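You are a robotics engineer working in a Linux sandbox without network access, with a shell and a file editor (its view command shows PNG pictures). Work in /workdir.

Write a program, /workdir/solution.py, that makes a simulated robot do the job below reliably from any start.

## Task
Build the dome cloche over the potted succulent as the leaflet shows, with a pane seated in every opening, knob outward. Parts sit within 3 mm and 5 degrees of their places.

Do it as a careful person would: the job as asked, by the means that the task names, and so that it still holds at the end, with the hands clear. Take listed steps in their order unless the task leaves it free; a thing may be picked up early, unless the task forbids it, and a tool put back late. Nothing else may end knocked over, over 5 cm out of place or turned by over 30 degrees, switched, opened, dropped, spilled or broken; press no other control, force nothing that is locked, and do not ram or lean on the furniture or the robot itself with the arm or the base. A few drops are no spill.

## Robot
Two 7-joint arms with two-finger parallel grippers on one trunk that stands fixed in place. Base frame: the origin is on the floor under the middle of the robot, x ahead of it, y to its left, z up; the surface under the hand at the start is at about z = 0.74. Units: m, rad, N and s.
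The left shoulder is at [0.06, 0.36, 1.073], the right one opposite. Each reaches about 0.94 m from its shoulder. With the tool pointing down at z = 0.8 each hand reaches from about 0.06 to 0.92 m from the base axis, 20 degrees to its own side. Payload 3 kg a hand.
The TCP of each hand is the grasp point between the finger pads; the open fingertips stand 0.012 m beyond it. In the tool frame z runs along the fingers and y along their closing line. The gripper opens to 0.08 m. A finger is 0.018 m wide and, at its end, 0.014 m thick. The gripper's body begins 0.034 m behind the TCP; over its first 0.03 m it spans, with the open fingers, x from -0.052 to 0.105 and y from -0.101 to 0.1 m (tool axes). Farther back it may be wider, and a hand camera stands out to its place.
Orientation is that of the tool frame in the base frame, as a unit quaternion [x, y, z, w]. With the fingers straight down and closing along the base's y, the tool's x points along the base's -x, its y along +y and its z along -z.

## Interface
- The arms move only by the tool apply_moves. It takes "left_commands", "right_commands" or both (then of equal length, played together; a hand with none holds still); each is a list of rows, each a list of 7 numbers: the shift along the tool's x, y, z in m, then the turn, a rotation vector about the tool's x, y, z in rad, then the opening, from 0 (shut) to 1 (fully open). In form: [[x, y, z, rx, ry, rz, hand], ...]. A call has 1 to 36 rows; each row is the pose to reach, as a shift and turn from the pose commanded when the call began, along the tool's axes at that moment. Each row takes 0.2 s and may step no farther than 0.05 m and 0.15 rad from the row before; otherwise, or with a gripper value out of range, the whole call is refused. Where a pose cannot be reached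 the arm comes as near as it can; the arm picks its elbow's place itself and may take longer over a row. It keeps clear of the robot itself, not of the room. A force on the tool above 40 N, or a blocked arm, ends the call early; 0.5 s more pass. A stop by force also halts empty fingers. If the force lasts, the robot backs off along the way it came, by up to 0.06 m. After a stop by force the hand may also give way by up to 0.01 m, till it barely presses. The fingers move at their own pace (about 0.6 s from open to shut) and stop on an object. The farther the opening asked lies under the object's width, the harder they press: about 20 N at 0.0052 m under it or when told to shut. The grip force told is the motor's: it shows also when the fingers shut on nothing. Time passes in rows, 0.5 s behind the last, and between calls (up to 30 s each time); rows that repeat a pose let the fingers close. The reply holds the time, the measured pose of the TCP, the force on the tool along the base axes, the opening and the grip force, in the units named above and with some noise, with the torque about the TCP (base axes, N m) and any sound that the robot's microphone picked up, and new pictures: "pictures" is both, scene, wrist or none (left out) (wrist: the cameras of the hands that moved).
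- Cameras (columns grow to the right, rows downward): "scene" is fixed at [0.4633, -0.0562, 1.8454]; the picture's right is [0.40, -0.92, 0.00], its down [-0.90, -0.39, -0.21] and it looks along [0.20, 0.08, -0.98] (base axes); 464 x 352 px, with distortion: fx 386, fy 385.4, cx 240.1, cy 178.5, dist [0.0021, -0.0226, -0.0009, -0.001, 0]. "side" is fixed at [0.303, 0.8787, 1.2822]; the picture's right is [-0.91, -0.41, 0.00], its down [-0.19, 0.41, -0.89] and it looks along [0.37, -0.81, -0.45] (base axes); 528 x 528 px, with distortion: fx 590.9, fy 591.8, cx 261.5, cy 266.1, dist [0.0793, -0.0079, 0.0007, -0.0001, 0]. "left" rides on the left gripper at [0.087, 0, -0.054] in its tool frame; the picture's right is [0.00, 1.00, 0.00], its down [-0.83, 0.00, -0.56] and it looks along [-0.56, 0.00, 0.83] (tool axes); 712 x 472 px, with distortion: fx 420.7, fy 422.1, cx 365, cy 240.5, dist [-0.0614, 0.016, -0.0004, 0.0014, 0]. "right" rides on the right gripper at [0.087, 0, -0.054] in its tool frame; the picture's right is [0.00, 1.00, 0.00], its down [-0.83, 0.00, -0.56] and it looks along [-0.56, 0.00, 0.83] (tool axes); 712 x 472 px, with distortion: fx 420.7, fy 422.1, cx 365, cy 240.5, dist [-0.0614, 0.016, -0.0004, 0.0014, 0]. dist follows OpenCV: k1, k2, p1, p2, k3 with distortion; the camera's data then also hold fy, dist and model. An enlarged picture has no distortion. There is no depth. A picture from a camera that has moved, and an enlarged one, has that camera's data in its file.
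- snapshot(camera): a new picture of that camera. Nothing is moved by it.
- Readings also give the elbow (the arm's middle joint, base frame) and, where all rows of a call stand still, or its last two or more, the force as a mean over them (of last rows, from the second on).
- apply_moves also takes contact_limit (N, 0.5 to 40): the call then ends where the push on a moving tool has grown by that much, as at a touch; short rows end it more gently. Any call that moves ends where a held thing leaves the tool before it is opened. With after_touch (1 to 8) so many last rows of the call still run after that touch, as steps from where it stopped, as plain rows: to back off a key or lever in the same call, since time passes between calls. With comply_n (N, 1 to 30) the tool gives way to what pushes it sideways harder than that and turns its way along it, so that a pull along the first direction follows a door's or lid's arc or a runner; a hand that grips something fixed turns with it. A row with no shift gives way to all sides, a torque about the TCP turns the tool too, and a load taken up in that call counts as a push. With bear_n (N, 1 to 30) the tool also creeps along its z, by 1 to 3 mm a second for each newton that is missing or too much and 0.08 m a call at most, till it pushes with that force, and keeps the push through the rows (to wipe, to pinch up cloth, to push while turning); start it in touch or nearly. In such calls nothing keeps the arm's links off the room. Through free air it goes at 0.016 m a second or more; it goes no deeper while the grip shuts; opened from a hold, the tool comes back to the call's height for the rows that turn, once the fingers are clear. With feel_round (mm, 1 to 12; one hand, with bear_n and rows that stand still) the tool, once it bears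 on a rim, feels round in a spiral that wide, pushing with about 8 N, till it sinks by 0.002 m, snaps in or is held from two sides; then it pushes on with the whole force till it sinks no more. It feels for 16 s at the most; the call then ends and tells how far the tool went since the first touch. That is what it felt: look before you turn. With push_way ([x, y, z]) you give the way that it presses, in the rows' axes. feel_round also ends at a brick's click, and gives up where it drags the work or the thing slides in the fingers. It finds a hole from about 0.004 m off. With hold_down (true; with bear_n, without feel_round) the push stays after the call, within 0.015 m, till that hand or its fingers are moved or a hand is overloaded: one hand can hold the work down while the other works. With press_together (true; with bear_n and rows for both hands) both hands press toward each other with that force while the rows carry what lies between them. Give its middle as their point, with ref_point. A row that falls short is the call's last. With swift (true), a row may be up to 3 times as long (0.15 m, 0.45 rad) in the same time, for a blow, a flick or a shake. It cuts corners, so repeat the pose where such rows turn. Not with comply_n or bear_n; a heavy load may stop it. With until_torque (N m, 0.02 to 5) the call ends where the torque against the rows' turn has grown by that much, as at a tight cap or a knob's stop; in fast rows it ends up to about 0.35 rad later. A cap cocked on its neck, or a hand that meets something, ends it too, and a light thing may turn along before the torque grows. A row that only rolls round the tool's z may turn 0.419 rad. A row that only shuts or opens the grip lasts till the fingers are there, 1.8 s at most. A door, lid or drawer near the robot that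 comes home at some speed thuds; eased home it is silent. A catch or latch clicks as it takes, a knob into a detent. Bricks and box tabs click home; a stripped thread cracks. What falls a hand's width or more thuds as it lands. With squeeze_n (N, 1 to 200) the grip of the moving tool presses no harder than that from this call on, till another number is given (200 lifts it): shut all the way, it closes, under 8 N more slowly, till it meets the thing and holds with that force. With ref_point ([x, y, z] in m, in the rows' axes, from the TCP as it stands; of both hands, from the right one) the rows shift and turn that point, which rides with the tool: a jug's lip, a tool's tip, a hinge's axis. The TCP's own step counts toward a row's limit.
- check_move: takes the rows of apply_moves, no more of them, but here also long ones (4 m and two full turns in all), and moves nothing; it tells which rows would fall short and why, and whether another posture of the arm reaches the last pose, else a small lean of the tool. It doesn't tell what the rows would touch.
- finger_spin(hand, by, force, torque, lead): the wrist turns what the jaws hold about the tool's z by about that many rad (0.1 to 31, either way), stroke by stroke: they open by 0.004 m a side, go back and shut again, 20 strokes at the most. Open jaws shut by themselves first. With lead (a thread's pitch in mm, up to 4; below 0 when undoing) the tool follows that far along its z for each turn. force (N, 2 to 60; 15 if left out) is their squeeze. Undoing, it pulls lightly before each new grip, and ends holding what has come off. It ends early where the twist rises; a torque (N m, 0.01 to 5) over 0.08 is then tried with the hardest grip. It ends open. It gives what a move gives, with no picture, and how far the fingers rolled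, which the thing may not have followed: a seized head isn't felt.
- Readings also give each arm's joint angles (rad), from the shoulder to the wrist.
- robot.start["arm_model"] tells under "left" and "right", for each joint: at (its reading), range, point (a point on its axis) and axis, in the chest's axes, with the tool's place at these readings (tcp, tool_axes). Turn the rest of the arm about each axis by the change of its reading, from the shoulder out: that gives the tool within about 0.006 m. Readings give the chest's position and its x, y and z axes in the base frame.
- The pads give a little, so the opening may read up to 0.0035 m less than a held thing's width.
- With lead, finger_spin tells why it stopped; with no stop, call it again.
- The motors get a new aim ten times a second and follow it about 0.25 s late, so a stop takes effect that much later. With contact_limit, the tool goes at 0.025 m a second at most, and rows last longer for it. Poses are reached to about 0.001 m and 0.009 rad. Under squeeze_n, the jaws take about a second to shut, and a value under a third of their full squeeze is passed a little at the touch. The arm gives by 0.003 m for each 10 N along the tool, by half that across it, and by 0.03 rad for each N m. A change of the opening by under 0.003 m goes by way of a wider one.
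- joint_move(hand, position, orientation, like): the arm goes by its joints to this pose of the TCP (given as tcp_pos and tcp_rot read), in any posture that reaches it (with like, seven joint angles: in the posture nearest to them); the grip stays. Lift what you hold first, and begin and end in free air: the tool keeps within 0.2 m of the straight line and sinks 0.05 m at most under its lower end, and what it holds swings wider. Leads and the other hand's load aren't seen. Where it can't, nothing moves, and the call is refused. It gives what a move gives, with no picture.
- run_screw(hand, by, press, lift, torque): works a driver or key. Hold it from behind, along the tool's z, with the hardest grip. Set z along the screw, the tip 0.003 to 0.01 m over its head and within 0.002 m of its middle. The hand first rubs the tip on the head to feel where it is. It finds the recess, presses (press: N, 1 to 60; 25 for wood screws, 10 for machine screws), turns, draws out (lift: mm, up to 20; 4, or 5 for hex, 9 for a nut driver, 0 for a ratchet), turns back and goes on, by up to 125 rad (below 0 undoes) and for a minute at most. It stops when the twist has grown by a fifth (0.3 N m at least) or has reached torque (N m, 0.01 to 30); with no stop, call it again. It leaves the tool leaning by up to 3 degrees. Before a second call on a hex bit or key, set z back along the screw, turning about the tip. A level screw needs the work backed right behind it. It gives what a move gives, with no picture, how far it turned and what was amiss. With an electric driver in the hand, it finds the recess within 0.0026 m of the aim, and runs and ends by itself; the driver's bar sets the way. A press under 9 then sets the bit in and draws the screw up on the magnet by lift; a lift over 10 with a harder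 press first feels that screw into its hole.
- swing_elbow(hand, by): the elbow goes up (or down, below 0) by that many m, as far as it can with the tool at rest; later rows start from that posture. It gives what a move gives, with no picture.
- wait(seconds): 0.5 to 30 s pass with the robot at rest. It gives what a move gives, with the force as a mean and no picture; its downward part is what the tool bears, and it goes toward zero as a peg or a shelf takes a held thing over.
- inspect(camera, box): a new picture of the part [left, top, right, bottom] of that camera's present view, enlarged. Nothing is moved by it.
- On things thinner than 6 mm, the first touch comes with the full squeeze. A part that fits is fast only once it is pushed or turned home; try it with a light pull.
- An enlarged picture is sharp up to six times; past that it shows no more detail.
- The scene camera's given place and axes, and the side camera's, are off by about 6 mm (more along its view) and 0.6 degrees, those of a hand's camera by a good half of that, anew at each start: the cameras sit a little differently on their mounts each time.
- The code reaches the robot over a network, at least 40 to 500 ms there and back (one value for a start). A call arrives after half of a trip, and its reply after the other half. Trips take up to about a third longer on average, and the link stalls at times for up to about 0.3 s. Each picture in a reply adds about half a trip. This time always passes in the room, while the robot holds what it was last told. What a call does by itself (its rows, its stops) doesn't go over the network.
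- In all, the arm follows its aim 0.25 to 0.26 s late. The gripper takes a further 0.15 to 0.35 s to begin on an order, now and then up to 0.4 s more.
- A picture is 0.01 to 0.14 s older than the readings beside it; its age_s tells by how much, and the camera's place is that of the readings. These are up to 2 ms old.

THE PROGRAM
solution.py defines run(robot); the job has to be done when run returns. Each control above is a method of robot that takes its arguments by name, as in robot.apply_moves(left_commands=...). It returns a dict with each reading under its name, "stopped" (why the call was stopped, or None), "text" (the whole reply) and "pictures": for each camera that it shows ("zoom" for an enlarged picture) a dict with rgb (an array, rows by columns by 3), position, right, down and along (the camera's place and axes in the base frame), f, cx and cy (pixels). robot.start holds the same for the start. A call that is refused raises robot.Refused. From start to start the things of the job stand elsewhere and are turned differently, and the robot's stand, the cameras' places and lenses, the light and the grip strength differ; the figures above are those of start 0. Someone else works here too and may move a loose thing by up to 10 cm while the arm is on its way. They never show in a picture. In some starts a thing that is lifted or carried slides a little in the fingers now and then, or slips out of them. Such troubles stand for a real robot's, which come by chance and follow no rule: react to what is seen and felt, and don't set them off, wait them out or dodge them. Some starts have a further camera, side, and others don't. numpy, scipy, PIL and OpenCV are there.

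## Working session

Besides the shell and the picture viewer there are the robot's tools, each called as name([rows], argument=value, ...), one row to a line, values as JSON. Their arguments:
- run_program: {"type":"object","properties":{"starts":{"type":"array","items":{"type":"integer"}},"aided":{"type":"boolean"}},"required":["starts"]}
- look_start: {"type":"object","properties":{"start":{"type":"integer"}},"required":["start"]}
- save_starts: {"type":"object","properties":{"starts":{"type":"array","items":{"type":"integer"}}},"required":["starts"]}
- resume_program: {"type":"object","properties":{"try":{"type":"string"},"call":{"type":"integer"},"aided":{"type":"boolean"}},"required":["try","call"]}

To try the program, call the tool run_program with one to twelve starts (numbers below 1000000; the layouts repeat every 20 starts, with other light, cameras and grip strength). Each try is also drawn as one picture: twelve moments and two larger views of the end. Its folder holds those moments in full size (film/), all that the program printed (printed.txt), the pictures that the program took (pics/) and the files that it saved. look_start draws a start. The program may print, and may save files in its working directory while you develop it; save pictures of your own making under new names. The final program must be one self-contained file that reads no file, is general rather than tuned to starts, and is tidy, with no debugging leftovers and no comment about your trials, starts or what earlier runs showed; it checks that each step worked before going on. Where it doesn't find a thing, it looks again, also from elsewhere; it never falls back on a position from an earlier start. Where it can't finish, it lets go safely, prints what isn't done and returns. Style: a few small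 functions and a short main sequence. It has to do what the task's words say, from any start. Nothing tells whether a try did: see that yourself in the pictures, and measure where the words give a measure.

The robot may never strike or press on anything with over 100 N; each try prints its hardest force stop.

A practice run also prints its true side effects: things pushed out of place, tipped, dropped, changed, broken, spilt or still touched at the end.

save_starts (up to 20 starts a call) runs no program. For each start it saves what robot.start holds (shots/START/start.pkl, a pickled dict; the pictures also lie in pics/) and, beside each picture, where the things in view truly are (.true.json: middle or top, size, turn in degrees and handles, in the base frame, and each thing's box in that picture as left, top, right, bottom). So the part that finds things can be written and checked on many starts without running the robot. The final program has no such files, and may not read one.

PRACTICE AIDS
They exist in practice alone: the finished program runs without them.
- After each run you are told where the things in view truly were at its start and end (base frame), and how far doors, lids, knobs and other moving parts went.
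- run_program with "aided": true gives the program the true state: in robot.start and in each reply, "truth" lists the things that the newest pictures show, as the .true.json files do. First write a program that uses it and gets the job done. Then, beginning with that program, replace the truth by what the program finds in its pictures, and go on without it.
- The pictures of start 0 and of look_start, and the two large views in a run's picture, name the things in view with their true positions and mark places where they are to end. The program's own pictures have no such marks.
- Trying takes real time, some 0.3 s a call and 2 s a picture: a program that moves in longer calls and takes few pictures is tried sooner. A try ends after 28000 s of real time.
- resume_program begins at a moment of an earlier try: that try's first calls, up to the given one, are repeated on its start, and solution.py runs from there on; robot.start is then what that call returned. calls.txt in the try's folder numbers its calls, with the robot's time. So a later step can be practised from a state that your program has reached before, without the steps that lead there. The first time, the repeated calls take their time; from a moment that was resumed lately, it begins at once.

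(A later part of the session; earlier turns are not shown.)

```bash
cd /workdir && ls && wc -l p*.py dev_tail.py && cat build.sh
```

```text
build.sh
crop.py
dev_tail.py
fitframe.py
fitrest.py
framefit.pkl
kin.py
lib0.py
lib12.py
meas.py
mkresume.py
montage.py
old
ov.py
p1_model.py
p2_vision.py
p3_motion.py
p4_job.py
panefit.pkl
pics
pressstat.py
reloc.py
runs
runstat.py
shots
solution.py
start0
t_col.py
t_comply.py
t_cut.py
t_drop.py
t_hough.py
t_knob.py
t_loc.py
t_mask.py
t_panedrop.py
t_pot.py
t_pot2.py
t_potdrop.py
t_reach.py
t_share.py
t_spot.py
t_up.py
t_vote.py
truthlog.py
v
  200 p1_model.py
  355 p2_vision.py
  177 p3_motion.py
  450 p4_job.py
   16 pressstat.py
   74 dev_tail.py
 1272 total
cat p1_model.py p2_vision.py p3_motion.py p4_job.py > solution.py
[ "$1" = dev ] && cat dev_tail.py >> solution.py
python3 -c "import solution"
```

```bash
cd /workdir && cat p1_model.py p2_vision.py
```

```text
"""Build the dome cloche over the potted succulent.

The leaflet's order is: deck, pot, frame, five lower five-sided panes, five
six-sided panes, top pane. The far side of the dome is out of reach, so the left
hand turns the deck by a strut of the frame to bring each opening round to the
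right hand, and ends with the deck turned as it was found. Things are located
by fitting their edges in the pictures of the hand cameras.
"""
import itertools

import cv2
import numpy as np
from scipy.ndimage import gaussian_filter1d
from scipy.optimize import linprog
from scipy.spatial.transform import Rotation

MM, DEG = 1e-3, np.pi / 180
FIFTH = 72 * DEG


class Trouble(Exception):
    """A step did not work; the message says what was amiss."""


# ---------------------------------------------------------------- geometry

def unit(v):
    return v / np.linalg.norm(v, axis=-1, keepdims=True)


def wrap(angle, period=2 * np.pi):
    return (angle + period / 2) % period - period / 2


def pose(place=(0, 0, 0), turn=(0, 0, 0)):
    """4 x 4 pose from a place and a rotation vector."""
    T = np.eye(4)
    T[:3, :3], T[:3, 3] = cv2.Rodrigues(np.array(turn, float))[0], place
    return T


def yawed(angle, place=(0, 0, 0)):
    return pose(place, (0, 0, angle))


def pitched(angle):
    return pose(turn=(0, angle, 0))


def raised(height):
    return pose((0, 0, height))


def apply(T, points):
    return points @ T[:3, :3].T + T[:3, 3]


def between(A, B):
    """Pose B as seen from pose A."""
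    return np.linalg.inv(A) @ B


def turn_of(T):
    return Rotation.from_matrix(T[:3, :3]).as_rotvec()


def yaw_of(T):
    return np.arctan2(T[1, 0] - T[0, 1], T[0, 0] + T[1, 1])


def tilt_of(T):
    return np.arccos(np.clip(T[2, 2], -1, 1))


def level(T, z):
    """T set upright on the level z."""
    return yawed(yaw_of(T), (T[0, 3], T[1, 3], z))


def nearest_turn(T, sides, guide):
    """The pose among the symmetric turns of T that is turned most like the guide."""
    period = 2 * np.pi / sides
    return T @ yawed(period * np.round(yaw_of(between(T, guide)) / period))


def distance(A, B):
    return np.linalg.norm(A[:3, 3] - B[:3, 3])


def ring(count, radius, z):
    """Regular polygon whose first side faces +x."""
    a = (np.arange(count) + 0.5) * 2 * np.pi / count
    return np.c_[radius * np.cos(a), radius * np.sin(a), np.full(count, z)]


def inset(polygon, inward, depth):
    """A flat polygon with its sides moved inward and its plane moved down."""
    sides = unit(np.roll(polygon, -1, 0) - polygon)
    normal = unit(np.cross(sides[0], sides[1]))
    m = np.cross(normal, sides)
    before = np.roll(m, 1, 0)
    return polygon + inward * (m + before) / (1 + (m * before).sum(1))[:, None] - depth * normal


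def sides_of(polygon):
    return np.stack([polygon, np.roll(polygon, -1, 0)], 1)


def box(xs, ys, zs):
    return np.array(list(itertools.product(xs, ys, zs))) * MM


# ---------------------------------------------------------------- the parts

TABLE_Z, BOARD, RIM, GRAVEL = 0.74, 8 * MM, 14 * MM, 22 * MM
LEVELS = TABLE_Z + np.array([0, BOARD, RIM, GRAVEL])
STRUT = 46 * MM                          # the frame is the cap of a truncated icosahedron
MIDDLE = raised(16 * MM - 0.42533 * STRUT)
LEDGE = 4.9 * MM
PROFILE = np.array([(0, 0), (2, 0), (3.55, 2.15), (3.55, 4.9), (8.55, 4.9), (8.55, 8), (2.5, 8)]) * MM
FACE_DISTANCE = {5: 2.32744 * STRUT, 6: 2.26728 * STRUT}
APOTHEM = {5: 27.35 * MM, 6: 35.5 * MM}
CUT = 2.2 * MM
KNOB_TOP, COLLAR = 19 * MM, 28 * MM
KNOB_WIDTH, STRUT_WIDTH, POT_WIDTH = 13.3 * MM, 11.8 * MM, 46 * MM
PANE_WIDTH = {5: 60 * MM, 6: 70 * MM}


def face(sides, azimuth, slope):
    return MIDDLE @ yawed(azimuth) @ pitched(slope) @ raised(FACE_DISTANCE[sides])


def seat(index):
    """Where a pane sits in an opening, as a pose in the frame."""
    return FACES[index][1] @ raised(-LEDGE)


def face_outline(sides, place):
    return apply(place, ring(sides, STRUT / 2 / np.sin(np.pi / sides), 0))


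# Openings as (number of sides, pose in the frame): lower ring, upper ring, top.
FACES = ([(5, face(5, k * FIFTH, 63.435 * DEG)) for k in range(5)]
         + [(6, face(6, (k + 0.5) * FIFTH, 37.377 * DEG)) for k in range(5)]
         + [(5, face(5, FIFTH / 2, 0))])
TOP = 10
FOOT = np.concatenate([face_outline(*f)[[4, 0]] for f in FACES[:5]]) * [1, 1, 0]


class Shape:
    """What a part looks like: the corners of its convex outline, and either its edges and the quads that hide them,
    or the mix of red, green and blue that is higher inside that outline than around it. At its marks it has its colour."""

    def __init__(self, name, sides, corners, mix=None, colour=None, marks=None, edges=None, quads=None):
        self.name, self.sides, self.corners = name, sides, corners
        self.mix, self.colour, self.marks, self.edges, self.quads = mix, colour, marks, edges, quads


def frame_shape(glazed=()):
    """The frame, with panes in the given openings."""
    strips = [(FOOT, FOOT + [0, 0, 16 * MM])]
    edges, corners, quads = [sides_of(FOOT)], [FOOT], []
    for index, opening in enumerate(FACES):
        profile = np.r_[PROFILE[:2], [[4.3 * MM, 1.9 * MM], [26 * MM, 1.9 * MM]]] if index in glazed else PROFILE
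        rings = [inset(face_outline(*opening), *step) for step in profile]
        strips += zip(rings, rings[1:])
        edges += [sides_of(r) for r in rings[:-1]]
        corners.append(rings[0])
    for k in range(5):
        left, right = face_outline(*FACES[k]), face_outline(*FACES[(k + 1) % 5])
        quads.append([[left[1], left[0], right[4], right[3]]])
    quads += [np.concatenate([sides_of(a), sides_of(b)[:, ::-1]], 1) for a, b in strips]
    return Shape("frame", 5, np.concatenate(corners), edges=np.concatenate(edges), quads=np.concatenate(quads))


def pane_shape(name, sides, mix, colour):
    """A pane: a thin polygon with its corners cut off."""
    rims = [sides_of(ring(sides, APOTHEM[sides] / np.cos(np.pi / sides), z * MM)) for z in (0.5, 2.6)]
    ends = np.concatenate(rims)
    corners = (ends + CUT * unit(ends[:, ::-1] - ends)).reshape(-1, 3)
    return Shape(name, sides, corners, mix, colour, ring(20, 0.75 * APOTHEM[sides], 3 * MM))


PANE = {5: pane_shape("five-sided pane", 5, (0, -1, 1), "purple"),
        6: pane_shape("six-sided pane", 6, (-1, 0, 0.95), "blue")}
FRAME = frame_shape()
DECK = Shape("deck", 5, inset(FOOT, 12.2 * MM, -GRAVEL), (-1, 1.5, 0))
POT = Shape("pot", 24, np.concatenate([ring(24, r * MM, z * MM) for r, z in ((20, 1), (23.45, 21), (23.45, 34))]),
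            (1, -1.6, 0.6), "green", ring(8, 6 * MM, 47 * MM))


def resting(place, deck):
    """The pose in which the frame comes to rest when it is let down at that place, on or beside the deck."""
    foot = ring(72, 0.107, 0) + [0, 0, 1]
    radii = np.linalg.norm(foot[:, :2] + place[:2, 3] - deck[:2, 3], axis=1)
    ground = np.select([radii < 0.1, radii < 0.123], [GRAVEL, RIM], 0)
    x_slope, y_slope, z = linprog([0, 0, 1], -foot, -ground, bounds=(None, None)).x
    return pose((*place[:2, 3], TABLE_Z + z), (y_slope, -x_slope, 0)) @ yawed(yaw_of(place))


# ---------------------------------------------------------------- seeing

# How far a pose may be from its guess: along, then about, the x, y and z of the thing's pivot.
LYING = np.array([12 * MM, 12 * MM, 0.02 * MM, 1e-4, 1e-4, 5 * DEG])
ROUGH = LYING + [0, 0, 4 * MM, 0, 0, 0]
NEARLY = np.array([3 * MM, 3 * MM, 1 * MM, 0.3 * DEG, 0.3 * DEG, 1.5 * DEG])
LOOSE = np.array([4 * MM, 4 * MM, 4 * MM, 5 * DEG, 5 * DEG, 5 * DEG])
ANYHOW = np.array([10 * MM, 10 * MM, 10 * MM, 20 * DEG, 20 * DEG, 20 * DEG])
HELD = np.array([5 * MM, 2 * MM, 5 * MM, 3 * DEG, 6 * DEG, 4 * DEG])
SLID = HELD * [1, 1, 0.2, 1e-3, 1e-3, 1e-3]
MOUNT = np.array([3 * MM, 3 * MM, 3 * MM, 0.2 * DEG, 0.2 * DEG, 0.05 * DEG])
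TRIALS = np.r_[np.zeros((1, 6)), np.random.default_rng(0).uniform(-1, 1, (5000, 6))]


class Thing:
    """A part with its pose, and the share of its expected edges that the last fit found.
    Its pivot, a pose in its own axes, is where a hand holds it."""

    def __init__(self, shape, place):
        self.shape, self.pose, self.pivot, self.score = shape, place, np.eye(4), 0.0

    def outline(self):
        return apply(self.pose, self.shape.corners)

    def shifted(self, step):
        return self.pose @ self.pivot @ pose(step[:3], step[3:]) @ np.linalg.inv(self.pivot)


class View:
    """A picture with its camera's pose, and a mask of what hides the things behind it."""

    def __init__(self, picture, mount=np.eye(4), gains=1.0):
        self.given = np.eye(4)
        self.given[:3] = np.array([picture[k] for k in ("right", "down", "along", "position")]).T
        self.pose = self.given @ mount
        self.image = np.float32(picture["rgb"] * gains)
        self.focal = np.array([picture["f"], picture.get("fy", picture["f"])])
        self.centre = np.array([picture["cx"], picture["cy"]]) - 0.5
        self.lens = picture.get("dist", [0] * 5)
        self.hidden = np.zeros(self.image.shape[:2], np.uint8)

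    def project(self, points):
        q = (points - self.pose[:3, 3]) @ self.pose[:3, :3]
        depth = np.maximum(q[..., 2], 5 * MM)
        x, y = q[..., 0] / depth, q[..., 1] / depth
        k1, k2, p1, p2, k3 = self.lens
        r = np.minimum(x * x + y * y, 1.5)
        gain = 1 + r * (k1 + r * (k2 + r * k3))
        x, y = x * gain + 2 * p1 * x * y + p2 * (r + 2 * x * x), y * gain + 2 * p2 * x * y + p1 * (r + 2 * y * y)
        return np.stack([x, y], -1) * self.focal + self.centre

    def sample(self, image, pixels, outside=0):
        at = pixels.reshape(len(pixels), -1, 2).astype(np.float32)
        values = cv2.remap(image, at, None, cv2.INTER_LINEAR, borderValue=outside)
        return values.reshape(pixels.shape[:-1] + image.shape[2:])

    def behind(self, *solids):
        """This view with the given convex solids, as point sets, masked out."""
        other = object.__new__(View)
        other.__dict__.update(self.__dict__, hidden=self.hidden.copy())
        for points in solids:
            hull = cv2.convexHull(np.int32(np.round(self.project(points))))
            cv2.fillConvexPoly(other.hidden, hull, 255)
            cv2.polylines(other.hidden, [hull], True, 255, 7)
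        return other

    def shows(self, pixels):
        height, width = self.hidden.shape
        inside = (pixels > 4).all(-1) & (pixels < [width - 5, height - 5]).all(-1)
        return inside & (self.sample(self.hidden, pixels) == 0)


def unblocked(eye, points, quads):
    """Which points no quadrilateral hides from the eye."""
    rays, corners = np.float32(points - eye), np.float32(quads - eye)
    normals = np.cross(corners[:, 2] - corners[:, 0], corners[:, 3] - corners[:, 1])
    side = np.stack([rays @ np.cross(corners[:, k - 1], corners[:, k]).T for k in range(4)])
    crossed = (side.min(0) >= 0) | (side.max(0) <= 0)
    share = (normals * corners[:, 0]).sum(1) / (rays @ normals.T + 1e-20)
    return ~(crossed & (share > 0) & (share < 0.997)).any(1)


def edge_pieces(view, thing):
    """Short pieces of the thing's edges that are in sight: rows of points, and the way across each."""
    eye, outlined = view.pose[:3, 3], thing.shape.edges is None
    if outlined:
        corners = thing.outline()
        edges = sides_of(corners[cv2.convexHull(np.float32(view.project(corners)), returnPoints=False)[:, 0]])
    else:
        edges = apply(thing.pose, thing.shape.edges)
    lengths = np.linalg.norm(edges[:, 1] - edges[:, 0], axis=1)
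    counts = np.ceil(lengths / ((7 if outlined else 25) * MM)).astype(int) * (lengths > 3 * MM)
    index = np.repeat(np.arange(len(edges)), counts)
    rank = np.arange(len(index)) - np.repeat(np.cumsum(counts) - counts, counts)
    along = 0.1 + 0.8 * (rank[:, None] + (np.arange(9) + 0.5) / 9) / counts[index, None]
    start, way = edges[index, 0], edges[index, 1] - edges[index, 0]
    points = start[:, None] + along[..., None] * way[:, None]
    across = unit(np.cross(way, start - eye))
    across *= np.where(((start - thing.outline().mean(0)) * across).sum(1) < 0, -1, 1)[:, None]
    keep = view.shows(view.project(points)).all(1) if len(points) else np.zeros(0, bool)
    if keep.any() and not outlined:
        ends = points[keep][:, [0, -1]].reshape(-1, 3)
        keep[keep] = unblocked(eye, ends, apply(thing.pose, thing.shape.quads)).reshape(-1, 2).all(1)
    return points[keep], across[keep]


def scan_across(view, shape, points, across, span):
    """Look across each piece, in half pixels up to span each way. Gives the size of a pixel there,
    the strength of the picture's edges, and how clear each of its peaks is, from 0 to 1."""
    pixels = view.project(points)
    step = view.project(points + 0.1 * MM * across[:, None]) - pixels
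    size = 0.1 * MM / np.linalg.norm(step[:, 4], axis=1)
    reach = 2 * int(min(span / size.min(), 120)) + 10
    lines = pixels[:, :, None] + np.arange(-reach, reach + 1)[:, None] / 2 * unit(step)[:, :, None]
    slope = 2 * gaussian_filter1d(view.sample(view.image, lines), 1.6, axis=2, order=1)
    if shape.mix is None:
        strength, scatter = (np.linalg.norm(s, axis=2) / 1.7 for s in (slope.mean(1), slope.std(1)))
    else:
        strength, scatter = np.maximum(-slope.mean(1) @ shape.mix, 0), (slope @ shape.mix).std(1)
    peak = (strength > np.roll(strength, 1, 1)) & (strength > np.roll(strength, -1, 1)) & view.shows(lines[:, 4])
    return size, strength, peak * strength ** 2 / (strength ** 2 + 2 * scatter ** 2 + 4)


def edge_rates(T, points, across):
    """How each edge moves across itself when pose T shifts along and turns about its own axes."""
    return np.c_[across @ T[:3, :3], np.cross(points - T[:3, 3], across) @ T[:3, :3]]


def vote(view, thing, start, freedom):
    """The pose near the start that puts most of the thing's edges on edges in the picture: (votes, pose)."""
    thing.pose = start
    points, across = edge_pieces(view, thing)
    if len(points) < 4:
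        return 0.0, thing.pose
    rates = edge_rates(thing.pose @ thing.pivot, points[:, 4], across)
    size, _, clear = scan_across(view, thing.shape, points, across, np.max(np.abs(rates) @ freedom))
    table = np.float32(gaussian_filter1d(clear, 2, axis=1) - gaussian_filter1d(clear, 8, axis=1))
    rates, middle = np.float32(2 * rates / size[:, None]), table.shape[1] // 2

    def votes(steps):
        columns = np.int32(rates @ np.float32(steps.reshape(-1, 6).T) + middle + 0.5)
        return np.take_along_axis(table, np.clip(columns, 0, 2 * middle), 1).mean(0).reshape(steps.shape[:-1])

    steps = freedom * np.r_[TRIALS, 0.3 * TRIALS[:1000]]
    best = steps[np.argsort(votes(steps))[-24:]]
    for share, trials in zip((0.3, 0.2, 0.1, 0.05), TRIALS[1:401].reshape(4, -1, 6)):
        steps = best[:, None] + share * freedom * np.r_[TRIALS[:1], trials]
        best = steps[np.arange(len(best)), votes(steps).argmax(1)]
    return votes(best).max(), thing.shifted(best[votes(best).argmax()])


def find_edges(view, thing, span):
    """For each piece of edge: its middle, the way across it, how far that way the picture
    shows it (NaN where it doesn't), and the size of a pixel there."""
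    points, across = edge_pieces(view, thing)
    if not len(points):
        return np.zeros((0, 3)), across, np.zeros(0), np.zeros(0)
    size, strength, clear = scan_across(view, thing.shape, points, across, span)
    offsets = (np.arange(clear.shape[1]) - clear.shape[1] // 2) / 2
    away = np.abs(offsets) / np.maximum(span / size, 2.0)[:, None]
    merit = np.where((clear > 0) & (away <= 1), strength * (1 - 0.5 * away ** 2), 0)
    best, rows = np.clip(merit.argmax(1), 1, len(offsets) - 2), np.arange(len(points))
    before, top, after = (strength[rows, best + k] for k in (-1, 0, 1))
    found = offsets[best] + 0.25 * (before - after) / np.minimum(before - 2 * top + after, -1e-6)
    return points[:, 4], across, np.where(merit[rows, best] > 1.5, found * size, np.nan), size


def robust_step(rates, offsets, noise, spread, strayed, span):
    """Least-squares step that ignores stray edges and stays near the guess."""
    step = np.zeros(len(spread))
    for scale in span * np.array([1, 0.6, 0.4, 0.25, 0.15, 0.1]):
        misfit = (offsets - rates @ step) / np.maximum(scale, 1.5 * noise)
        weighted = rates.T / (noise * (1 + misfit ** 2)) ** 2
        step = np.linalg.solve(weighted @ rates + np.diag(spread ** -2.0), weighted @ offsets - strayed / spread ** 2)
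    return step


def fit(views, things, freedom, spans, calibrate=False):
    """Move the things' poses onto their edges in the views, searching the given mm each round.
    With calibrate, the camera's place on its mount is fitted too."""
    spread = [freedom * [1, 1, 1, 1, 1, 1e-3 if thing.shape is POT else 1] for thing in things]
    spread = np.concatenate(spread + [MOUNT * (1 if calibrate else 1e-6)])
    strayed = np.zeros(len(spread))
    for span in np.array(spans) * MM:
        rows = []
        for view, (k, thing) in itertools.product(views, enumerate(things)):
            points, across, offsets, size = find_edges(view, thing, span)
            rates = np.zeros((len(points), len(spread)))
            rates[:, 6 * k:6 * k + 6] = edge_rates(thing.pose @ thing.pivot, points, across)
            rates[:, -6:] = -edge_rates(view.pose, points, across)
            rows.append((rates, offsets, 0.1 * MM + 0.4 * size, np.full(len(points), k)))
        rates, offsets, noise, owner = (np.concatenate(column) for column in zip(*rows))
        seen = ~np.isnan(offsets)
        step = robust_step(rates[seen], offsets[seen], noise[seen], spread, strayed, span)
        strayed += step
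        good = np.abs(offsets - rates @ step) < 1.5 * noise
        for k, thing in enumerate(things):
            thing.pose = thing.shifted(step[6 * k:6 * k + 6])
            thing.score = good[owner == k].sum() / max((owner == k).sum(), 8)
        for view in views:
            view.pose = view.pose @ pose(step[-6:-3], step[-3:])


def filled(view, thing):
    """What share of the thing's marks has its colour in the view."""
    pixels = view.project(apply(thing.pose, thing.shape.marks))
    return view.sample(colour_mask(view, thing.shape.colour), pixels).sum() / max(view.shows(pixels).sum(), 1)


def uncluttered(view, shape):
    """The view for a fit of that shape: the pot's leaves are masked out."""
    view = view.behind()
    if shape is POT:
        view.hidden[colour_mask(view, POT.colour) > 0] = 255
    return view


def locate(view, thing, freedom=LYING, turns=(0,), least=0.5, places=()):
    """Find the thing near its pose or the other places, trying the given turns in degrees.
    Where it isn't seen, leave the pose."""
    view, guess, results = uncluttered(view, thing.shape), thing.pose, []
    starts = [place @ yawed(turn * DEG) for place in (guess, *places) for turn in turns]
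    if thing.shape.edges is None:
        for start, spans in itertools.product(starts, ((2, 1.5, 1, 0.8), (5, 3, 2, 1, 0.8), (12, 7, 4, 2, 1, 0.8))):
            thing.pose = start
            fit([view], [thing], freedom, spans)
            results.append((thing.score - 0.005 * spans[0], thing.pose))
    else:
        thing.pose = max((vote(view, thing, start, freedom) for start in starts), key=lambda result: result[0])[1]
        for share in (0.4, 0.8, 0.5):
            thing.pose = vote(view, thing, thing.pose, share * freedom)[1]
            fit([view], [thing], 0.2 * freedom, (1.2, 0.8))
            results.append((thing.score, thing.pose))
    thing.pose = max(results, key=lambda result: result[0])[1]
    fit([view], [thing], 0.2 * freedom, (1.2, 0.8))
    if thing.shape in PANE.values() and filled(view, thing) < 0.5:
        thing.score = 0.0
    if thing.score < least:
        thing.pose = guess
    return thing.score >= least


def shows_knob(views, pane):
    """Whether a knob interrupts the colour of the pane's upper face."""
    points = apply(pane.pose, np.r_[pane.shape.marks, [[0, 0, 11 * MM]]])
    tints = sum(view.sample(view.image, view.project(points)) @ pane.shape.mix for view in views)
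    return tints[-1] < max(0.5 * np.median(tints), 20)


def make_out(views, shape, point):
    """The pot or pane, however it lies, whose coloured part is near the point; None if there is none."""
    grid = point + box(range(-45, 46, 3), range(-45, 46, 3), range(-27, 46, 3))
    merit = np.prod([view.sample(cv2.GaussianBlur(colour_mask(view, shape.colour), (0, 0), 25), view.project(grid))
                     for view in views], 0)
    random, clear, things = np.random.default_rng(0), [uncluttered(view, shape) for view in views], []
    for middle in random.choice(grid[merit >= 0.9 * merit.max()], 120):
        way, turn, tilt = random.uniform(0, [360, 360, 105 if shape is POT else 45]) * DEG
        place = yawed(way, middle) @ pitched(tilt) @ yawed(turn) @ pose(-shape.marks.mean(0))
        things.append(Thing(shape, place))
        fit(clear, things[-1:], ANYHOW, (10, 6, 4, 2, 1.2, 0.8))
    for thing in sorted(things, key=lambda thing: -thing.score)[:20]:
        if thing.score > 0.5 and min(filled(view, thing) for view in views) > 0.6:
            if shape is not POT and not shows_knob(views, thing):
                thing.pose = thing.pose @ pose((0, 0, 3 * MM), (np.pi, 0, 0))
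            return thing


def table_grid(z, step):
    """Points over the part of the table that the hands can reach."""
    x, y = np.meshgrid(np.arange(0.5, 1.02, step), np.arange(-0.55, 0.65, step))
    return np.stack([x, y, np.full_like(x, z)], -1)


def white_balance(view):
    """Gains that give the table's wood its plain colour."""
    pixels = view.project(table_grid(TABLE_Z, 10 * MM)[:, 6:-7].reshape(-1, 3))
    colours = np.log(view.sample(view.image, pixels[view.shows(pixels)]) + 8)
    wood = colours[colours[:, 0] - colours[:, 2] > 0.35]
    return np.exp([0.265, 0, -0.295] - np.median(wood - wood[:, 1:2], 0))


def colour_mask(view, colour):
    """Which pixels are purple, blue, green or grey. Panes may also glare white."""
    r, g, b = np.log(cv2.GaussianBlur(view.image, (0, 0), 1.0) + 8).transpose(2, 0, 1)
    glare = (b - r > -0.1) & (b > 5.25)
    masks = {"purple": (r - g > 0.1) & (b - g > 0.1) | glare,
             "blue": (b - r > 0.2) & (g - r > 0.1) & (b > g) & (b > 3.9) | glare,
             "green": (g - r > 0.22) & (g - b > 0.08),
             "grey": (np.abs(r - b) < 0.24) & (np.abs(r - g) < 0.2) & (b - g < 0.15) & (g > 4.0)}
    return np.float32(masks[colour] & (view.hidden == 0))


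def patches(view, colour, z):
    """Patches of a colour, laid on the level z and made convex, largest first: (area, their points as x + iy)."""
    grid = table_grid(z, MM)
    mask = np.uint8(view.sample(colour_mask(view, colour), view.project(grid)) > 0.5)
    mask = cv2.morphologyEx(mask, cv2.MORPH_OPEN, np.ones((3, 3), np.uint8))
    contours = cv2.findContours(mask, cv2.RETR_EXTERNAL, cv2.CHAIN_APPROX_SIMPLE)[0]
    for contour in sorted(contours, key=cv2.contourArea, reverse=True):
        if cv2.contourArea(contour) > 300:
            inside = cv2.fillConvexPoly(np.zeros_like(mask), cv2.convexHull(contour), 1) > 0
            yield inside.sum() * MM ** 2, grid[inside] @ [1, 1j, 0]


def spot_panes(view, z, sides):
    """Rough poses of the panes that lie on about the level z."""
    found = []
    for area, points in patches(view, PANE[sides].colour, z + 2 * MM):
        if 0.6 < area / (sides * APOTHEM[sides] ** 2 * np.tan(np.pi / sides)) < 1.35:
            middle = points.mean()
            yaw = np.angle(-((points - middle) ** sides).sum()) / sides
            found.append(Thing(PANE[sides], yawed(yaw, (middle.real, middle.imag, z))))
    return found


def spot_pot(view, z):
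    """Rough pose of the pot, from the largest patch of green."""
    area, points = next(patches(view, POT.colour, z + 47 * MM), (0, None))
    return [Thing(POT, pose((points.mean().real, points.mean().imag, z)))] if area > 600 * MM ** 2 else []


def spot_grey(view, z, shape):
    """Rough pose of the deck's gravel or of the frame: where its grey pattern matches best."""
    if shape is DECK:
        grey = np.r_[ring(10, 45 * MM, GRAVEL), inset(shape.corners, 8 * MM, 0)]
        other = np.r_[ring(24, 114 * MM, RIM), sides_of(FOOT).mean(1) * 0.97 + [0, 0, RIM]]
    else:
        grey = np.concatenate([sides_of(inset(face_outline(*f), 0, 3 * MM)).mean(1) for f in FACES[:10]])
        other = np.r_[[place[:3, 3] for _, place in FACES[5:]] * 2, ring(24, 128 * MM, 20 * MM)]
    mask = cv2.GaussianBlur(colour_mask(view, "grey"), (0, 0), view.focal[0] * 2.5 * MM / (view.pose[2, 3] - z))
    mask[view.hidden > 0] = 0.5
    grid, best = table_grid(z, 6 * MM), (0.4, [])
    for yaw in np.arange(0, FIFTH, 6 * DEG):
        means = [view.sample(mask, view.project(grid[:, :, None] + apply(yawed(yaw), p)), 0.5).mean(2)
                 for p in (grey, other)]
        merit = means[0] - means[1]
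        if merit.max() > best[0]:
            best = merit.max(), [Thing(shape, yawed(yaw, grid.reshape(-1, 3)[merit.argmax()]))]
    return best[1]


def spot(view, shape, z):
    """Rough poses of the things of that shape that stand on about the level z."""
    if shape is POT:
        return spot_pot(view, z)
    return spot_grey(view, z, shape) if shape in (DECK, FRAME) else spot_panes(view, z, shape.sides)


def standing(view, shape, z):
    """The things of that shape that plainly stand upright on about the level z."""
    if shape in PANE.values():
        return [pane for pane in spot(view, shape, z) if locate(view, pane, ROUGH, least=0.85) and shows_knob([view], pane)]
    return [thing for thing in spot(view, shape, z) if locate(view, thing, ROUGH, (-6, 0, 6), 0 if shape is POT else 0.4)]
```

```bash
cd /workdir && cat p3_motion.py
```

```text
# ---------------------------------------------------------------- moving

DOWN = np.diag([-1.0, 1, -1, 1])         # fingers down, camera toward the robot
CAMERA = pose((87 * MM, 0, -54 * MM)) @ pitched(-34.2 * DEG)
WIDE = 80 * MM
BODY = np.r_[box((-33, 0, 33), range(-102, 103, 17), (-34, -60, -90)),
             box((-52,), (-30, 0, 30), (-55, -90)),
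             box((70, 105), (-18, 18), (-34, -70))]


def tool(yaw, tilt=0.0, place=(0, 0, 0)):
    """A tool pose, turned by yaw and then leant so that its camera rises."""
    return yawed(yaw, place) @ pitched(tilt) @ DOWN


def backed(T, way):
    return T @ raised(-way)


def clearance(points, dome):
    """Least gap between the points and the things on the table, the leaflet and the dome, if any."""
    gaps = [points[:, 2] - TABLE_Z - BOARD - KNOB_TOP, 0.94 + 0.35 * (points[:, 2] - TABLE_Z) - points[:, 0]]
    if dome is not None:
        gaps.append(np.linalg.norm(points - (dome @ MIDDLE)[:3, 3], axis=1) - 0.122)
    return np.min(gaps)


class Hand:
    """One arm with its gripper, its camera and what it holds."""

    def __init__(self, robot, name):
        self.robot, self.name = robot, name
        self.side = 1 if name == "left" else -1
        self.shoulder = np.add(robot.start["chest position"], robot.start["arm_model"][name]["point"][0])
        self.mount, self.gains, self.asked = np.eye(4), None, WIDE
        self.load = self.origin = self.pinch = None
        self.read(robot.start)

    def read(self, reply):
        self.reply = reply
        self.pose = pose(reply[self.name + "_tcp_pos"], Rotation.from_quat(reply[self.name + "_tcp_rot"]).as_rotvec())
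        self.opening = reply[self.name + "_opening"]
        if self.load:
            self.load.pose = self.pose @ np.linalg.inv(self.load.pivot)

    def wrist_yaw(self, T):
        """The tool's yaw, unwrapped about the middle of the wrist's range, and how far it is from that."""
        x, y = T[:2, 3] - self.shoulder[:2]
        middle = np.arctan2(y, x) - self.side * 45 * DEG
        off = wrap(yaw_of(T @ DOWN) - middle)
        return middle + off, abs(off)

    def slack(self, T):
        """How far the arm is from being stretched at T; below 0 where T is out of reach."""
        to_shoulder = apply(np.linalg.inv(backed(T, 0.207)), self.shoulder)
        stretch = np.hypot(np.hypot(*to_shoulder[:2]) - 0.088, to_shoulder[2])
        return 0.714 - stretch if self.wrist_yaw(T)[1] < 154 * DEG else -1.0

    def gap(self, T, dome):
        """The clearance of the hand's body and of its fingertips or load at T."""
        tips = box((-9, 9), (-55, 55), (12,)) * [1, (self.asked + 30 * MM) / (110 * MM), 1]
        if self.load:
            tips = apply(np.linalg.inv(self.load.pivot), self.load.shape.corners)
        return clearance(apply(T, np.r_[BODY, tips]), dome)

    def line(self, A, B, step):
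        """Poses from A to B; the wrist turns the way that stays within its range."""
        start, end = self.wrist_yaw(A)[0], self.wrist_yaw(B)[0]
        lean = yawed(-start) @ A
        swing = turn_of(between(lean, yawed(-end) @ B))
        count = int(max(distance(A, B) / step, (abs(end - start) + np.linalg.norm(swing)) / 0.135)) + 1
        poses = []
        for share in np.arange(1, count + 1) / count:
            T = yawed(start + share * (end - start)) @ lean @ pose(turn=share * swing)
            T[:3, 3] = A[:3, 3] + share * (B[:3, 3] - A[:3, 3])
            poses.append(T)
        return poses

    def path(self, waypoints, step):
        return [T for A, B in zip([self.pose, *waypoints], waypoints) for T in self.line(A, B, step)]

    def play(self, poses, **options):
        """Run the poses as rows. Being stopped is trouble, unless a touch was expected."""
        for first in range(0, len(poses), 36):
            relative = [between(self.pose, T) for T in poses[first:first + 36]]
            rows = [[*map(float, T[:3, 3]), *map(float, turn_of(T)), self.asked / WIDE] for T in relative]
            last = first + 36 >= len(poses)
            self.read(self.robot.apply_moves(**{self.name + "_commands": rows}, **(options if last else {})))
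            if self.load and self.opening < self.pinch - 4 * MM:
                name = self.load.shape.name
                self.unload()
                raise Trouble(f"the {name} slipped out of the fingers")
            if self.reply["stopped"] and "contact_limit" not in options:
                raise Trouble(f"the {self.name} hand was stopped: {self.reply['stopped']}")
            if not self.reply["stopped"] and distance(self.pose, poses[first + len(rows) - 1]) > 15 * MM:
                raise Trouble(f"the {self.name} arm fell short")

    def move(self, *waypoints, opening=None, step=40 * MM, look=False):
        """Go through the waypoints; with look, return a view from the last."""
        self.asked = self.asked if opening is None else opening
        poses = self.path(waypoints, step)
        self.play(poses + poses[-1:] * (2 if look else 1), **({"pictures": "wrist"} if look else {}))
        return self.view(self.reply) if look else None

    def travel(self, goal, dome, **options):
        """Move to the goal by the lowest way that is clear."""
        needed = min(8 * MM, self.gap(self.pose, dome), self.gap(goal, dome)) - MM
        for height in np.arange(TABLE_Z, 1.0, 20 * MM):
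            ways = [raised(height - T[2, 3]) @ T for T in (self.pose, goal) if T[2, 3] < height] + [goal]
            if all(self.gap(T, dome) > needed for T in self.path(ways, 20 * MM)):
                break
        return self.move(*ways, **options)

    def press(self, goal, force=3, step=1.2 * MM, **options):
        """Creep toward the goal until something pushes back with the force."""
        self.play(self.path([goal], max(step, distance(self.pose, goal) / 34)) + [goal], contact_limit=force, **options)

    def bear(self, way):
        """Push gently along the way, giving way sideways, so that the load slides down a bevel."""
        self.play([self.pose] * 10, bear_n=3.5, comply_n=1, push_way=(way @ self.pose[:3, :3]).tolist(), pictures="wrist")

    def grip(self, thing, width):
        """Close on the thing, which should be about that wide."""
        self.asked = 0
        self.play([self.pose] * 2)
        if abs(self.opening - width) > 3 * MM:
            raise Trouble(f"the fingers missed the {thing.shape.name}")
        self.load, self.origin, self.pinch = thing, thing.pose, self.opening
        thing.pivot = between(thing.pose, self.pose)

    def unload(self):
        if self.load:
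            self.load.pivot, self.load = np.eye(4), None

    def release(self):
        """Open a little and draw back; return a view of what was let go."""
        self.unload()
        self.asked = min(self.opening + 10 * MM, WIDE)
        self.play([self.pose] * 2)
        return self.move(backed(self.pose, 20 * MM), backed(self.pose, 75 * MM), step=20 * MM, look=True)

    def put_down(self, place, dome):
        """Lift the load clear, set it down at the place and let go."""
        lift, clear = raised(0.085 if self.load.shape is FRAME else 0.035), backed(self.pose, 15 * MM)
        self.move(clear, lift @ clear, step=15 * MM)
        self.travel(lift @ self.holding(place), dome, step=30 * MM)
        self.press(raised(-4 * MM) @ self.holding(place))
        self.release()

    def holding(self, place):
        """The tool pose that has the load at the place."""
        return place @ self.load.pivot

    def fingers(self):
        """The two fingers, each as a tip and a shank."""
        gap = self.opening / 2 / MM
        parts = [box((-9, 9), (gap - 2, gap + 14), (-12, 10)),
                 np.r_[box((-11, 11), (gap, gap + 16), (-8,)), box((-12, 12), (gap + 1, gap + 28), (-40,))]]
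        return [apply(self.pose, part * [1, sign, 1]) for part in parts for sign in (1, -1)]

    def view(self, reply):
        """The view in the reply, with the fingers masked out."""
        picture = reply["pictures"][self.name]
        if self.gains is None:
            self.gains = white_balance(View(picture))
        return View(picture, self.mount, self.gains).behind(*self.fingers())

    def outlook(self, point, yaw, tilt, away, dome):
        """The clear tool pose nearest to the given one in which the camera looks at the point."""
        for farther, change, sign in itertools.product((1, 1.5), np.arange(0, 60, 5) * DEG, (-1, 1)):
            T = tool(yaw, tilt + sign * change)
            T[:3, 3] = point - apply(T @ CAMERA, np.array([0, 0, farther * away]))
            if self.slack(T) > 10 * MM and self.gap(T, dome) > 8 * MM:
                return T
        raise Trouble(f"the {self.name} hand cannot get a view of {np.round(point, 2)}")
```

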